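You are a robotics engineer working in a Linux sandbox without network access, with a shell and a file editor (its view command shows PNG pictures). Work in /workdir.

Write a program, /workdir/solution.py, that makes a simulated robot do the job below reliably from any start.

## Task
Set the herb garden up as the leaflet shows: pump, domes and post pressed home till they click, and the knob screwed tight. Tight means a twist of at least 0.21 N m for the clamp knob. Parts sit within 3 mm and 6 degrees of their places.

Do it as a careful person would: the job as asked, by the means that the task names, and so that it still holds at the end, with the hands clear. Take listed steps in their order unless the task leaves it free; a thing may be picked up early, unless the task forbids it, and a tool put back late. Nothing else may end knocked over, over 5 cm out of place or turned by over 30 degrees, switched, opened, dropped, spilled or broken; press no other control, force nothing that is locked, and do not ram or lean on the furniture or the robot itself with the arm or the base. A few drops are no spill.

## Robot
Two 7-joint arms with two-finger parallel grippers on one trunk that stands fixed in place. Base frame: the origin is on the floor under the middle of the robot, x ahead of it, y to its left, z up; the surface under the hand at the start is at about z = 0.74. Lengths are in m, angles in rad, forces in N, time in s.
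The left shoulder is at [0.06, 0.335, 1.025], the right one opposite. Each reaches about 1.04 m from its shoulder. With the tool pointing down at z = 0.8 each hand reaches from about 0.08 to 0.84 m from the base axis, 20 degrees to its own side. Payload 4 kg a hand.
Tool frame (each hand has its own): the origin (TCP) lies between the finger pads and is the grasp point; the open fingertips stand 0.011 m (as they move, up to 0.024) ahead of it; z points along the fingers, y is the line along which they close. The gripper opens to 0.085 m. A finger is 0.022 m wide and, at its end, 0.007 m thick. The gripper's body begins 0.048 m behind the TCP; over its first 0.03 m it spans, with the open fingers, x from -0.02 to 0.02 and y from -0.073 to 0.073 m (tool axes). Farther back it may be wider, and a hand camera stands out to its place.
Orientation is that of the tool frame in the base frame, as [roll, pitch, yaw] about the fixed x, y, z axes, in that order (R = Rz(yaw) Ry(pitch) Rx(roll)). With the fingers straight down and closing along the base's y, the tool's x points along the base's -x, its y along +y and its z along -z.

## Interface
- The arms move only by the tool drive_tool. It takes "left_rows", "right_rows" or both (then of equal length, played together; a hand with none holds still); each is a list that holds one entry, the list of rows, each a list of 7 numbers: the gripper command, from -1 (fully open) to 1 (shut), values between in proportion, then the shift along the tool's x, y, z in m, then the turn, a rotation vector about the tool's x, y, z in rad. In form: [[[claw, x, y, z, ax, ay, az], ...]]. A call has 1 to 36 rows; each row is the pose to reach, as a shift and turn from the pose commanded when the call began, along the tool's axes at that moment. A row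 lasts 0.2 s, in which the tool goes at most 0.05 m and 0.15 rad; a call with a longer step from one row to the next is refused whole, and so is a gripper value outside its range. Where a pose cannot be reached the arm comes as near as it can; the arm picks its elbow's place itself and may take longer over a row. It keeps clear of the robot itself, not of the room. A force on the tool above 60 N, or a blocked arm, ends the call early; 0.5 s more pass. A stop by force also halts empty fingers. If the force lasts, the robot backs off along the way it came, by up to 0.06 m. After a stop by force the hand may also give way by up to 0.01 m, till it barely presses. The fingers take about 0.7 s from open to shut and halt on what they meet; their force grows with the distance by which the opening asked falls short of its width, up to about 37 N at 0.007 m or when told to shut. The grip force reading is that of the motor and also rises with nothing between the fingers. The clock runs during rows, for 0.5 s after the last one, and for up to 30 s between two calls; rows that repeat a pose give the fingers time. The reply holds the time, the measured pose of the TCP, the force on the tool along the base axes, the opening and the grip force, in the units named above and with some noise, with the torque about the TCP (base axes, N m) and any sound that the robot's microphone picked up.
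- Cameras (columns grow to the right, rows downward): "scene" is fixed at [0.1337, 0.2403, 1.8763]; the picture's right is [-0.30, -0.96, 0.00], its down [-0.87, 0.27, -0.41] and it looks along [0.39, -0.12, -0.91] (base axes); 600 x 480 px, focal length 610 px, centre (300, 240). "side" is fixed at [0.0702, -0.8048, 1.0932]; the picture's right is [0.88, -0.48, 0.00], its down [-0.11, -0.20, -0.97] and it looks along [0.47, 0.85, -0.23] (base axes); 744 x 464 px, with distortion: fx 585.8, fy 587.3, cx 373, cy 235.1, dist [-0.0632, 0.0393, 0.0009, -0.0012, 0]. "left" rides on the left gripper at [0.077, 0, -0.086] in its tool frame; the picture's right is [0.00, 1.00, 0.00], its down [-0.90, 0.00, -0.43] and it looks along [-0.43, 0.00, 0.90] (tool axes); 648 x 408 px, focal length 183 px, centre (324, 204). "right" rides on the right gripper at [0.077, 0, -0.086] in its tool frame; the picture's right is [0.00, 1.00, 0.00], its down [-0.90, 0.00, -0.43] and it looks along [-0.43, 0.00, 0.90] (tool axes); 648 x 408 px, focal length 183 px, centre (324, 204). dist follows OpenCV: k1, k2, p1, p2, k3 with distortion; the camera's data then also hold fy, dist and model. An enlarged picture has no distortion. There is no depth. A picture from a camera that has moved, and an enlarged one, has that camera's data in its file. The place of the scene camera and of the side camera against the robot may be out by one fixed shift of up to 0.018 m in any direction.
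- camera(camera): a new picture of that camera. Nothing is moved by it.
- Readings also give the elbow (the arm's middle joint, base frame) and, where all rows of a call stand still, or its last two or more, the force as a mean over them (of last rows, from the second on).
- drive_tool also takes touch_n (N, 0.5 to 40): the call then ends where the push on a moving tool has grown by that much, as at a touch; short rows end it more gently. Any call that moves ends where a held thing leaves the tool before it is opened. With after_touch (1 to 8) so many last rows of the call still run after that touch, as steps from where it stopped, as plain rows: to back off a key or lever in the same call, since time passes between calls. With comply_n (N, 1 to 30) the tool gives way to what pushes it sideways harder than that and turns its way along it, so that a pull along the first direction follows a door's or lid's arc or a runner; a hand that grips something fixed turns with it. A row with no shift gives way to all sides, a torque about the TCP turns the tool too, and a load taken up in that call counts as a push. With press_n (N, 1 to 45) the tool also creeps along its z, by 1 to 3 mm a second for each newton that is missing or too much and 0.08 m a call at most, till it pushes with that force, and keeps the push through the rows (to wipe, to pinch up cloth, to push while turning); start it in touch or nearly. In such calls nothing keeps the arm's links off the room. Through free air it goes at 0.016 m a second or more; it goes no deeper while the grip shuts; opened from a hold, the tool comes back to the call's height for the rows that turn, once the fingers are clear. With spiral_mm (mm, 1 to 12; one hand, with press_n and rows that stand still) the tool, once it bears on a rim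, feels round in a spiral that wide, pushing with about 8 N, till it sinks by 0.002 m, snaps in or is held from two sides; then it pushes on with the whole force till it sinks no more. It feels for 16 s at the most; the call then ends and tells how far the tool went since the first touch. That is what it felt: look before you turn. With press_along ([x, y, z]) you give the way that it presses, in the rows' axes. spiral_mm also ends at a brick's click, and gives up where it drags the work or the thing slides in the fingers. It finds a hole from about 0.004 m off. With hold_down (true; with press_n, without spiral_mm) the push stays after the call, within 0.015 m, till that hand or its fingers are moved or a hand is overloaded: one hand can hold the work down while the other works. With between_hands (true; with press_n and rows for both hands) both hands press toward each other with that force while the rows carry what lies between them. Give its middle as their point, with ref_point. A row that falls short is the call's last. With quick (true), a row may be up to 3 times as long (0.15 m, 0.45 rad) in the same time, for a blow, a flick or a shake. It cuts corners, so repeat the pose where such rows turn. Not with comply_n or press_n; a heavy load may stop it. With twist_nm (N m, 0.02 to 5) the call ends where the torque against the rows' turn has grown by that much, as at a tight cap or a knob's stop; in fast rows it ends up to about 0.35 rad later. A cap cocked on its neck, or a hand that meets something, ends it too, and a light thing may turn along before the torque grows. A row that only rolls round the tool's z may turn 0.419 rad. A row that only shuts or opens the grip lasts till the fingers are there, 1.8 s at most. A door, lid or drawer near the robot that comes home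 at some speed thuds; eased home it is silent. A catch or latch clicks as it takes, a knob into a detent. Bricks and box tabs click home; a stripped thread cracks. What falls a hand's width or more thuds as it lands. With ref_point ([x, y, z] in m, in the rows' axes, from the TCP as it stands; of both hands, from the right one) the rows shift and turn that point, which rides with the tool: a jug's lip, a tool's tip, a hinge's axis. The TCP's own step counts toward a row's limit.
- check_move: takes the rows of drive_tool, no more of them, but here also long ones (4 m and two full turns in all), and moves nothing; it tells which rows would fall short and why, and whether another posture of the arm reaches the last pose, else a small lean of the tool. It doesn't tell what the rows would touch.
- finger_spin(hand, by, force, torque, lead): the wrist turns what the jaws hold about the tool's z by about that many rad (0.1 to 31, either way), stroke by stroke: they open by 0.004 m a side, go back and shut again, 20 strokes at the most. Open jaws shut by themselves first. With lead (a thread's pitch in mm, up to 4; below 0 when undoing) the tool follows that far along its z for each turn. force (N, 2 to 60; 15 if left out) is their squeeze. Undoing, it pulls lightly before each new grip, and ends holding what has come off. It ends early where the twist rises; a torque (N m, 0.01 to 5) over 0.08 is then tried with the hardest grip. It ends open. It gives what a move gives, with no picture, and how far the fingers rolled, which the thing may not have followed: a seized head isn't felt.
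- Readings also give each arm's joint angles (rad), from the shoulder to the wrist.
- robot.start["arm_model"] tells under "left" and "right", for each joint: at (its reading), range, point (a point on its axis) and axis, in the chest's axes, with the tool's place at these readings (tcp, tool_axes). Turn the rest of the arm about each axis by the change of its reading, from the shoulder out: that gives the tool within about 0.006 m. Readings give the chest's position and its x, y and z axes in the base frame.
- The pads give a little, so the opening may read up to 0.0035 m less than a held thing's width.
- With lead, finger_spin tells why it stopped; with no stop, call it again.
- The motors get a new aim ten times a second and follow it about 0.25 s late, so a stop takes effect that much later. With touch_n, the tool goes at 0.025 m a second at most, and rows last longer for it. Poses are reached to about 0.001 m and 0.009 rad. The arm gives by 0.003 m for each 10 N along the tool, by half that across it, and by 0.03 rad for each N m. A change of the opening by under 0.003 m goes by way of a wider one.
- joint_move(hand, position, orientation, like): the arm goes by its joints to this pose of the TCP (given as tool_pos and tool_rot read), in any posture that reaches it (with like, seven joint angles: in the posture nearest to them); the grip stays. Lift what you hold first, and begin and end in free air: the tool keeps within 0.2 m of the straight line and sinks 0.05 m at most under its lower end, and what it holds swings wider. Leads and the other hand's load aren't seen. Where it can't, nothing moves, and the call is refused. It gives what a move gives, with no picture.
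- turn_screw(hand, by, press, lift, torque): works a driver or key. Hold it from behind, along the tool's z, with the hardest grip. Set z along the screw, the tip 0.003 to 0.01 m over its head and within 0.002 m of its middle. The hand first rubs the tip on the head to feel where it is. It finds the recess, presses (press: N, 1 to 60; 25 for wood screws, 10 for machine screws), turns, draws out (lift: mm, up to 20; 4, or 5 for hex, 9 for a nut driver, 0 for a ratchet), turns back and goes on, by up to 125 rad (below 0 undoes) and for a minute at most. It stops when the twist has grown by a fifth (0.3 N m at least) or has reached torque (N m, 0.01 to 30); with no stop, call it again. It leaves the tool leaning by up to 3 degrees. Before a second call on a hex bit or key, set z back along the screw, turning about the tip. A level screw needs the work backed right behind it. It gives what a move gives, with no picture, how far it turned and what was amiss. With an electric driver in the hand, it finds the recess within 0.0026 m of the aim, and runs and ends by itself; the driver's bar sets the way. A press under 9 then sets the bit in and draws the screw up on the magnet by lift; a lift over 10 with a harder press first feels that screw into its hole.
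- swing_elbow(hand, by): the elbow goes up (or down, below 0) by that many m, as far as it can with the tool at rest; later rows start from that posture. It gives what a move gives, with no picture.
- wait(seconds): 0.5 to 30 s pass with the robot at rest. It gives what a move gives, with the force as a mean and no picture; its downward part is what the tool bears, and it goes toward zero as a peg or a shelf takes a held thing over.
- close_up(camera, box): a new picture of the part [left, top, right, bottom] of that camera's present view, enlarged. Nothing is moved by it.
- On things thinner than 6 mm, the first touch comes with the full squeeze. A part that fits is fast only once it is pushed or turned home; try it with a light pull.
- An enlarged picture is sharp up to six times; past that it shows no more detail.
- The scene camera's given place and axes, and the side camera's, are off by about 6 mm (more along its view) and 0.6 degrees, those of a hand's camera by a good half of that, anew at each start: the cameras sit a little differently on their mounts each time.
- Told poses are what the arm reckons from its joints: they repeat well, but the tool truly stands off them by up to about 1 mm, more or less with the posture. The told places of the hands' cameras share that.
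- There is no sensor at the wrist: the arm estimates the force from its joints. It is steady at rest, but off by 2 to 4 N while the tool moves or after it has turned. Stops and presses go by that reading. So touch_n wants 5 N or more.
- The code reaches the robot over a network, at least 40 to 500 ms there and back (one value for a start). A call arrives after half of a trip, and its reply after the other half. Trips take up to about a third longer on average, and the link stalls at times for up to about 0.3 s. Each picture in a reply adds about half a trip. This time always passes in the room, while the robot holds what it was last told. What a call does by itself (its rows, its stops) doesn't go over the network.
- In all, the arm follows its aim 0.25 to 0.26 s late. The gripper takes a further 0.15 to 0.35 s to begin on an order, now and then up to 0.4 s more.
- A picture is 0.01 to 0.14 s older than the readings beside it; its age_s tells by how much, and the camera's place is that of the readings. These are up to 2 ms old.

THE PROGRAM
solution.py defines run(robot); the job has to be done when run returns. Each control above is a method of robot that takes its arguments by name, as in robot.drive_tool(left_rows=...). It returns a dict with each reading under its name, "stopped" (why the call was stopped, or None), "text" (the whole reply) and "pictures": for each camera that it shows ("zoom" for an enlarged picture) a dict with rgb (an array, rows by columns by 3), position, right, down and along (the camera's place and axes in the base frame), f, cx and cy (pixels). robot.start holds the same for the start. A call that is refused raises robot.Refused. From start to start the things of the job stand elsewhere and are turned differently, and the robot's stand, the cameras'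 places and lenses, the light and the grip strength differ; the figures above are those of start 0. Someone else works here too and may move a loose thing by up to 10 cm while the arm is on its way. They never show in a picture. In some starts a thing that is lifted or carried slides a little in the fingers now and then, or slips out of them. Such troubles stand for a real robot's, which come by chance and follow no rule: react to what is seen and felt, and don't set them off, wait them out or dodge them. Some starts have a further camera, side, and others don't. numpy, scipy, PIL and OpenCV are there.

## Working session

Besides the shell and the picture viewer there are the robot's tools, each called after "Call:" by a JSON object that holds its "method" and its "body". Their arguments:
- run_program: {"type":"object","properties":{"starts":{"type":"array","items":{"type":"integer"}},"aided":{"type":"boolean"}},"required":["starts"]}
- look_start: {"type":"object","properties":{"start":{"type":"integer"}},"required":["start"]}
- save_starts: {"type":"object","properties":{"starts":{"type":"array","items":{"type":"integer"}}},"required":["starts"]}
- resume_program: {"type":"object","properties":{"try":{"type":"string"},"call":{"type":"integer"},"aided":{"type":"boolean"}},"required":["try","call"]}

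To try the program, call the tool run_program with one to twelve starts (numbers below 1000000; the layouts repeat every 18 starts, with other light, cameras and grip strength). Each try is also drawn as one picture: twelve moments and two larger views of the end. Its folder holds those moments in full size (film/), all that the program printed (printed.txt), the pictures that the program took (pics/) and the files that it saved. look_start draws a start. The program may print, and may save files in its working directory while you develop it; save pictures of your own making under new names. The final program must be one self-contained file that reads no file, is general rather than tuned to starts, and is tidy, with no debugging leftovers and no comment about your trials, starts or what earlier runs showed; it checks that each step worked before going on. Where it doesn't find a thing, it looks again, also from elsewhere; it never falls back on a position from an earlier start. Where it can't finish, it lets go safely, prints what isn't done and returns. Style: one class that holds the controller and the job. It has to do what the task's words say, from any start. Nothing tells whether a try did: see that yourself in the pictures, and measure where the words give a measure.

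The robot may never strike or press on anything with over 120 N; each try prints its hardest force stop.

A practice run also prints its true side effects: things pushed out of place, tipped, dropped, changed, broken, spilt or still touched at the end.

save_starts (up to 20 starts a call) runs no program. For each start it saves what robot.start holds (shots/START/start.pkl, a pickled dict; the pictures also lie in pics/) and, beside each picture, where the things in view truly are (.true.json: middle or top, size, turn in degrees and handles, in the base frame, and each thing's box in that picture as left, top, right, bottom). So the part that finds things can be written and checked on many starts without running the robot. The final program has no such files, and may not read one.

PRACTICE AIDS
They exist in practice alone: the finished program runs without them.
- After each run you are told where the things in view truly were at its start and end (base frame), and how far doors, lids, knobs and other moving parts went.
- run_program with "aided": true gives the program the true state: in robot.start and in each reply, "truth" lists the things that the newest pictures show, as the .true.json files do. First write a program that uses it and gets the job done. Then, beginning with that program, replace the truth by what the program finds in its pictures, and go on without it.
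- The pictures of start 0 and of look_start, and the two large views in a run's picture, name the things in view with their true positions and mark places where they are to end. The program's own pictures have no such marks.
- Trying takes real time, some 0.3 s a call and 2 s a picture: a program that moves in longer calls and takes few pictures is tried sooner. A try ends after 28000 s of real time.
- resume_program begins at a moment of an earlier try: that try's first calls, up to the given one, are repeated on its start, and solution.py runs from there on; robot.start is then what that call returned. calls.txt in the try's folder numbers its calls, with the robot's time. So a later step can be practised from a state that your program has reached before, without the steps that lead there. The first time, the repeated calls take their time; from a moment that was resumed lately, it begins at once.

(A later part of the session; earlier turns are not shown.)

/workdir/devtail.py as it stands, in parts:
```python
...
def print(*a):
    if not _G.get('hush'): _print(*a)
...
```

```bash
cd /workdir && python - <<'E'
import numpy as np
np.set_printoptions(precision=2,suppress=True,linewidth=150)
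for fns in (['e038'],['e046','e047']):
    B=[];Pp=[];PB=[];D=[];PBw=[];Bw=[]
    for fn in fns:
        for line in open(f'tools/{fn}.txt'):
            v=list(map(float,line.split())); s=int(v.pop(0)); g=lambda n:np.array([v.pop(0) for _ in range(n)])
            tank,deck=g(3),g(3); bp=g(12).reshape(3,2,2); hood,pump=g(3),g(3); g(6); post=g(3)
            c=lambda p:p[0]+1j*p[1]; a=np.exp(1j*np.radians(tank[2])); o=(c(tank)-18.1j*a+c(post)-66.1j*a)/2; loc=lambda p:(c(p)-o)/a
            b=np.array(sorted([loc(p) for p in bp[:,0]],key=lambda z:z.real)); p=np.array(sorted([loc(p) for p in bp[:,1]],key=lambda z:z.real))
            B.append(b-[-75,0,75]); Pp.append(p-[-75,0,75]); PB.append(p-b); D.append(loc(deck)); PBw.append((p-b)*a); Bw.append(B[-1]*a)
    for n,x in (('deck',D),('basket',B),('plug',Pp),('plug-basket',PB),('plug-basket world',PBw),('basket world',Bw)):
        x=np.array(x); print(fns,n,'mean',np.round(x.mean(0),2),'rms x %.2f y %.2f'%(np.sqrt((x.real**2).mean()),np.sqrt((x.imag**2).mean())))
E
cat tools/endoff.py | head -30; grep -h -A6 "PUSH dome" runs/039_*/log.txt | grep -v "^--" | cut -c1-170 | head -50
```

```text
['e038'] deck mean (0.03+0.47j) rms x 0.71 y 0.74
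['e038'] basket mean [0.33+0.81j 0.44+0.89j 0.08+0.75j] rms x 1.13 y 1.32
['e038'] plug mean [0.43+1.06j 0.42+1.26j 0.11+0.55j] rms x 1.45 y 1.67
['e038'] plug-basket mean [ 0.1 +0.25j -0.02+0.36j  0.03-0.21j] rms x 0.74 y 0.67
['e038'] plug-basket world mean [ 0.  +0.25j  0.17+0.25j -0.08+0.25j] rms x 0.76 y 0.65
['e038'] basket world mean [1.2 +0.07j 1.05+0.11j 0.82+0.39j] rms x 1.49 y 0.90
['e046', 'e047'] deck mean (0.3+0.36j) rms x 0.69 y 0.61
['e046', 'e047'] basket mean [0.33+0.43j 0.17+0.15j 0.3 +0.35j] rms x 0.74 y 0.78
['e046', 'e047'] plug mean [0.52+0.65j 0.21+0.14j 0.5 +0.21j] rms x 1.17 y 0.96
['e046', 'e047'] plug-basket mean [0.2 +0.22j 0.04-0.01j 0.2 -0.15j] rms x 0.76 y 0.66
['e046', 'e047'] plug-basket world mean [ 0.21-0.13j -0.12-0.j   -0.17-0.j  ] rms x 0.69 y 0.74
['e046', 'e047'] basket world mean [0.49-0.1j  0.2 +0.12j 0.4 +0.04j] rms x 0.87 y 0.63
"""End offsets against the tank from the last full truth of aided dev runs."""
import pickle,sys,glob,numpy as np
np.set_printoptions(precision=1,suppress=True); M=[]
R=lambda a:np.array([[np.cos(np.radians(a)),-np.sin(np.radians(a))],[np.sin(np.radians(a)),np.cos(np.radians(a))]])
for r in sorted(sum([glob.glob(f'runs/{a}*') for a in sys.argv[1:]],[])):
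    P=pickle.load(open(r+'/dev.pkl','rb')); rows=[]
    for k in sorted(P):
        T=P[k]['truth']; g=lambda n:[t for t in T if n in t['name'] and (t['centre'][2]>.8 or n in('tank','pump'))]; xy=lambda t:np.array(t['centre'][:2])*1000
        if len(P[k]['built'])<12 or not g('tank') or not g('pump') or len(g('plug'))<3 or len(g('basket'))<3: continue
        tk,pu=g('tank')[0],g('pump')[0]; yaw=tk['yaw']+((pu['yaw']-tk['yaw']+90)%180-90)/2
        o=(xy(tk)-R(yaw)@(0,18)+xy(pu)-R(yaw)@(-37.5,0))/2; H=[o+R(yaw)@(x,0) for x in(-75,0,75)]
        d=lambda n:np.array([min([xy(t)-h for t in g(n)],key=np.linalg.norm) for h in H])
        rows.append((k,tk['centre'][0],d('basket'),d('plug')))
    s=lambda q:'#%d x%.3f b%s p%s mean%s'%(q[0],q[1],np.linalg.norm(q[2],axis=1),np.linalg.norm(q[3],axis=1),q[3].mean(0))
    if rows: print(r[5:],s(rows[0]),' END',s(rows[-1])); M.append([np.linalg.norm(rows[-1][i],axis=1).max() for i in(2,3)])
print('mean of max',np.round(np.mean(M,0),2).tolist(),'max',np.max(M,0))
  PUSH dome True click 2 off (-0.8 -0.3 0.1|-0.1 -0.0 -0.3) #217 t552
   fit tank pic 218 0.81 (-0.9 -0.4 0.0|0.0 0.0 -0.1)  ERR(0.3 -0.0 -0.0 y0.2 tilt0)
      #219 t553.0 r drive 1 7 [0.7099, -0.0289, 0.8511] F [0.6, 0.1, -0.5] w 0.0505 q [ 0.3  1.  -0.2  0.9  0.2  1.1 -0. ]
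      #220 t554.2 r drive 1  [0.7096, -0.0291, 0.8511] F [-0.3, -0.1, -1.0] w 0.0612 q [ 0.3  1.  -0.2  0.9  0.2  1.1 -0. ]
      #221 t555.3 r drive 2  [0.7096, -0.0291, 0.8511] F [-0.2, 0.0, -1.2] w 0.0612 q [ 0.3  1.  -0.2  0.9  0.2  1.1 -0. ]
      #222 t556.8 r drive 4  [0.7095, -0.0285, 0.9066] F [-0.8, -0.3, -0.6] w 0.0612 q [ 0.3  1.  -0.2  0.8  0.2  1.2 -0. ]
  PLAN dome [665.7 -163.3 740.0|y-0.0 l0.0] right grip [ 0.  0. 17.] head -30>13 tilt 0>-0 to [637.6 -25.9 823.0|y43.3 l0.0] cost 0.3 1.0s #222
  PUSH dome True click 3 off (-0.3 0.1 0.3|-0.2 -0.0 0.1) #235 t589
   fit tank pic 236 0.82 (-0.2 -0.1 -0.0|0.0 0.0 -0.0)  ERR(-0.0 0.3 -0.0 y0.0 tilt0)
      #237 t591.2 r drive 1 7 [0.637, -0.0255, 0.8496] F [-0.3, -2.6, 2.5] w 0.0505 q [ 0.4  1.  -0.2  0.9  0.2  1.3 -0.3]
      #238 t592.7 r drive 1  [0.6365, -0.0258, 0.8487] F [-0.3, -0.5, -0.8] w 0.0612 q [ 0.4  1.  -0.2  0.9  0.2  1.3 -0.3]
      #239 t593.8 r drive 2  [0.6366, -0.0258, 0.8488] F [0.2, -0.3, -0.9] w 0.0612 q [ 0.4  1.  -0.2  0.9  0.2  1.3 -0.3]
      #240 t595.2 r drive 4  [0.6363, -0.0261, 0.9037] F [0.1, -1.4, -0.3] w 0.0612 q [ 0.4  1.  -0.2  0.8  0.2  1.4 -0.3]
  PLAN dome [754.7 112.2 740.0|y-0.0 l0.0] left grip [ 0.  0. 17.] head -15>-17 tilt 12>12 to [561.6 -23.3 823.0|y-1.9 l0.0] cost 0.3 0.6s #240
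  PUSH dome True click 4 off (-0.3 -0.4 0.8|0.2 -0.1 0.2) #254 t638
   fit tank pic 255 0.60 (-1.6 -1.1 -0.0|0.0 0.0 -0.6)  ERR(0.2 0.4 -0.0 y-0.2 tilt0)
      #256 t639.8 l drive 1 7 [0.5594, -0.0224, 0.8522] F [1.3, 0.6, -1.5] w 0.0505 q [ 0.5  0.8 -0.2  1.4  0.3  0.8 -0.6]
      #257 t641.0 l drive 1  [0.5592, -0.0224, 0.8522] F [-0.1, 3.0, -2.4] w 0.0612 q [ 0.5  0.8 -0.2  1.4  0.3  0.8 -0.6]
      #258 t642.1 l drive 2  [0.5592, -0.0224, 0.8522] F [0.2, 1.6, -2.0] w 0.0612 q [ 0.5  0.8 -0.2  1.4  0.3  0.8 -0.6]
      #259 t643.6 l drive 4  [0.5596, -0.022, 0.9073] F [1.1, 0.0, -4.4] w 0.0612 q [ 0.5  0.7 -0.2  1.3  0.3  0.9 -0.5]
  PLAN tank [638.1 -24.7 740.0|y-1.6 l0.0] right grip [ 0. 70. 68.] head 88>88 tilt 12>12 to [598.1 -24.7 740.0|y-1.6 l0.0] cost 0.7 0.1s #259
  PUSH dome True click 2 off (0.3 -0.4 1.1|0.0 -0.2 -0.2) #190 t437
   fit tank pic 191 0.66 (-0.5 -0.7 0.0|0.0 0.0 0.0)  ERR(2.0 0.6 -0.0 y-0.5 tilt0)
      #192 t437.7 r drive 1 7 [0.6146, -0.0091, 0.8509] F [0.4, -0.1, 1.7] w 0.0499 q [ 1.1  0.8  0.7  1.7 -0.   0.3 -0.9]
      #193 t439.2 r drive 1  [0.6146, -0.0091, 0.851] F [0.1, 0.2, 1.3] w 0.0607 q [ 1.1  0.8  0.7  1.7  0.   0.3 -0.9]
      #194 t440.1 r drive 2  [0.6145, -0.0091, 0.8509] F [0.5, 0.0, 2.1] w 0.0607 q [ 1.1  0.8  0.7  1.7  0.   0.3 -0.9]
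      #195 t441.5 r drive 4  [0.6148, -0.0091, 0.9063] F [0.0, -0.7, -1.3] w 0.0607 q [ 1.2  0.7  0.7  1.6  0.   0.4 -0.8]
  PLAN dome [562.7 -149.7 740.0|y-0.0 l0.0] left grip [ 0.  0. 17.] head -30>-51 tilt 12>12 to [649.6 60.3 823.0|y-20.5 l0.0] cost 0.3 1.1s #195
  PUSH dome True click 3 off (0.2 -0.3 0.7|-0.2 -0.2 -0.3) #210 t487
   fit tank pic 211 0.75 (0.4 -0.8 0.0|0.0 0.0 0.3)  ERR(0.8 -0.1 -0.0 y-0.6 tilt0)
      #212 t488.0 l drive 1 7 [0.6456, 0.0629, 0.852] F [0.2, -0.8, -0.5] w 0.0508 q [ 0.2  0.9 -0.4  1.2  0.3  0.9  0.3]
      #213 t489.2 l drive 1  [0.6457, 0.0628, 0.8518] F [-0.3, 0.2, -0.2] w 0.0612 q [ 0.2  0.9 -0.4  1.2  0.3  0.9  0.3]
      #214 t490.1 l drive 2  [0.6457, 0.0628, 0.852] F [-0.6, 0.1, 0.0] w 0.0612 q [ 0.2  0.9 -0.4  1.2  0.3  0.9  0.3]
      #215 t491.5 l drive 4  [0.6454, 0.062, 0.9071] F [0.2, -1.5, -0.7] w 0.0612 q [ 0.2  0.8 -0.4  1.1  0.2  1.   0.3]
  PLAN dome [448.7 38.8 740.0|y-0.0 l0.0] left grip [ 0.  0. 17.] head -75>-51 tilt 0>-0 to [675.5 130.4 823.0|y24.1 l0.0] cost 0.2 1.2s #215
  PUSH dome True click 4 off (0.2 -0.1 0.6|-0.0 -0.1 0.2) #228 t521
   fit tank pic 229 0.82 (0.8 0.3 0.0|0.0 0.0 0.6)  ERR(0.5 -0.3 -0.0 y-0.6 tilt0)
      #230 t521.8 l drive 1 7 [0.6734, 0.131, 0.8496] F [1.0, -0.9, -0.2] w 0.0499 q [ 0.2  1.  -0.3  0.9  0.3  1.3  0.4]
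      #231 t523.0 l drive 1  [0.6734, 0.131, 0.8496] F [0.8, -0.4, 0.1] w 0.0612 q [ 0.2  1.  -0.3  0.9  0.3  1.3  0.4]
      #232 t523.9 l drive 2  [0.6734, 0.131, 0.8496] F [0.8, -0.6, 0.2] w 0.0612 q [ 0.2  1.  -0.3  0.9  0.3  1.3  0.4]
      #233 t525.3 l drive 4  [0.6732, 0.1309, 0.9049] F [-0.1, -0.1, 0.3] w 0.0612 q [ 0.2  1.  -0.3  0.8  0.3  1.4  0.4]
  PLAN tank [647.5 60.9 740.0|y-111.2 l0.0] left grip [ 0. 70. 68.] head -21>-21 tilt 12>12 to [562.9 91.7 740.0|y-111.2 l0.0] cost 0.6 0.1s #233
  PUSH dome True click 2 off (1.0 -0.2 0.4|0.3 -0.2 -0.1) #215 t575
   fit tank pic 216 0.82 (-1.2 0.2 0.0|0.0 0.0 -0.0)  ERR(-0.4 0.2 -0.0 y-0.2 tilt0)
      #217 t576.9 r drive 1 7 [0.7053, 0.0329, 0.8527] F [1.1, 1.6, 0.6] w 0.0497 q [ 0.7  0.9  0.4  1.1 -0.2  0.7 -0.3]
      #218 t578.5 r drive 1  [0.7053, 0.0328, 0.8527] F [0.9, 1.1, -0.2] w 0.0607 q [ 0.7  0.9  0.4  1.1 -0.2  0.7 -0.3]
      #219 t579.7 r drive 2  [0.7053, 0.0328, 0.8527] F [0.9, 1.0, -0.3] w 0.0607 q [ 0.7  0.9  0.4  1.1 -0.2  0.7 -0.3]
      #220 t581.5 r drive 4  [0.7054, 0.0332, 0.9083] F [0.6, 1.7, -0.9] w 0.0607 q [ 0.7  0.9  0.4  1.  -0.2  0.8 -0.3]
  PLAN dome [492.3 -270.1 740.0|y-0.0 l0.0] left grip [ 0.  0. 17.] head -60>-50 tilt 12>12 to [718.0 109.8 823.0|y9.8 l0.0] cost 0.5 0.6s #220
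  PUSH dome True click 3 off (0.5 -0.8 0.9|-0.1 -0.1 0.0) #236 t630
```

```bash
cd /workdir && cmp solution.py runs/047_start119/solution.py && cmp solution.py runs/046_start84/solution.py && echo "same as tested"; grep -n "open(\|truth\|pickle\|_DROPS\|INJECT\|TODO\|imwrite\|\.save(\|sleep" solution.py; grep -n "print(" solution.py; grep -c "^class " solution.py; python - <<'E'
import ast,re
s=open('/workdir/solution.py').read(); t=ast.parse(s)
names={n.name for n in ast.walk(t) if isinstance(n,ast.FunctionDef)}|{x.id for n in t.body if isinstance(n,ast.Assign) for g in n.targets for x in ast.walk(g) if isinstance(x,ast.Name)}
print('unused:',[n for n in names if len(re.findall(r'\b%s\b'%n,s))<2 and n!='__init__'])
E
```

```text
same as tested
1810:            print("Setback:", setback)
1823:        print("Not done: " + ", ".join(left) if left else "Done: all parts are home and the knob is tight.")
1
unused: []
```

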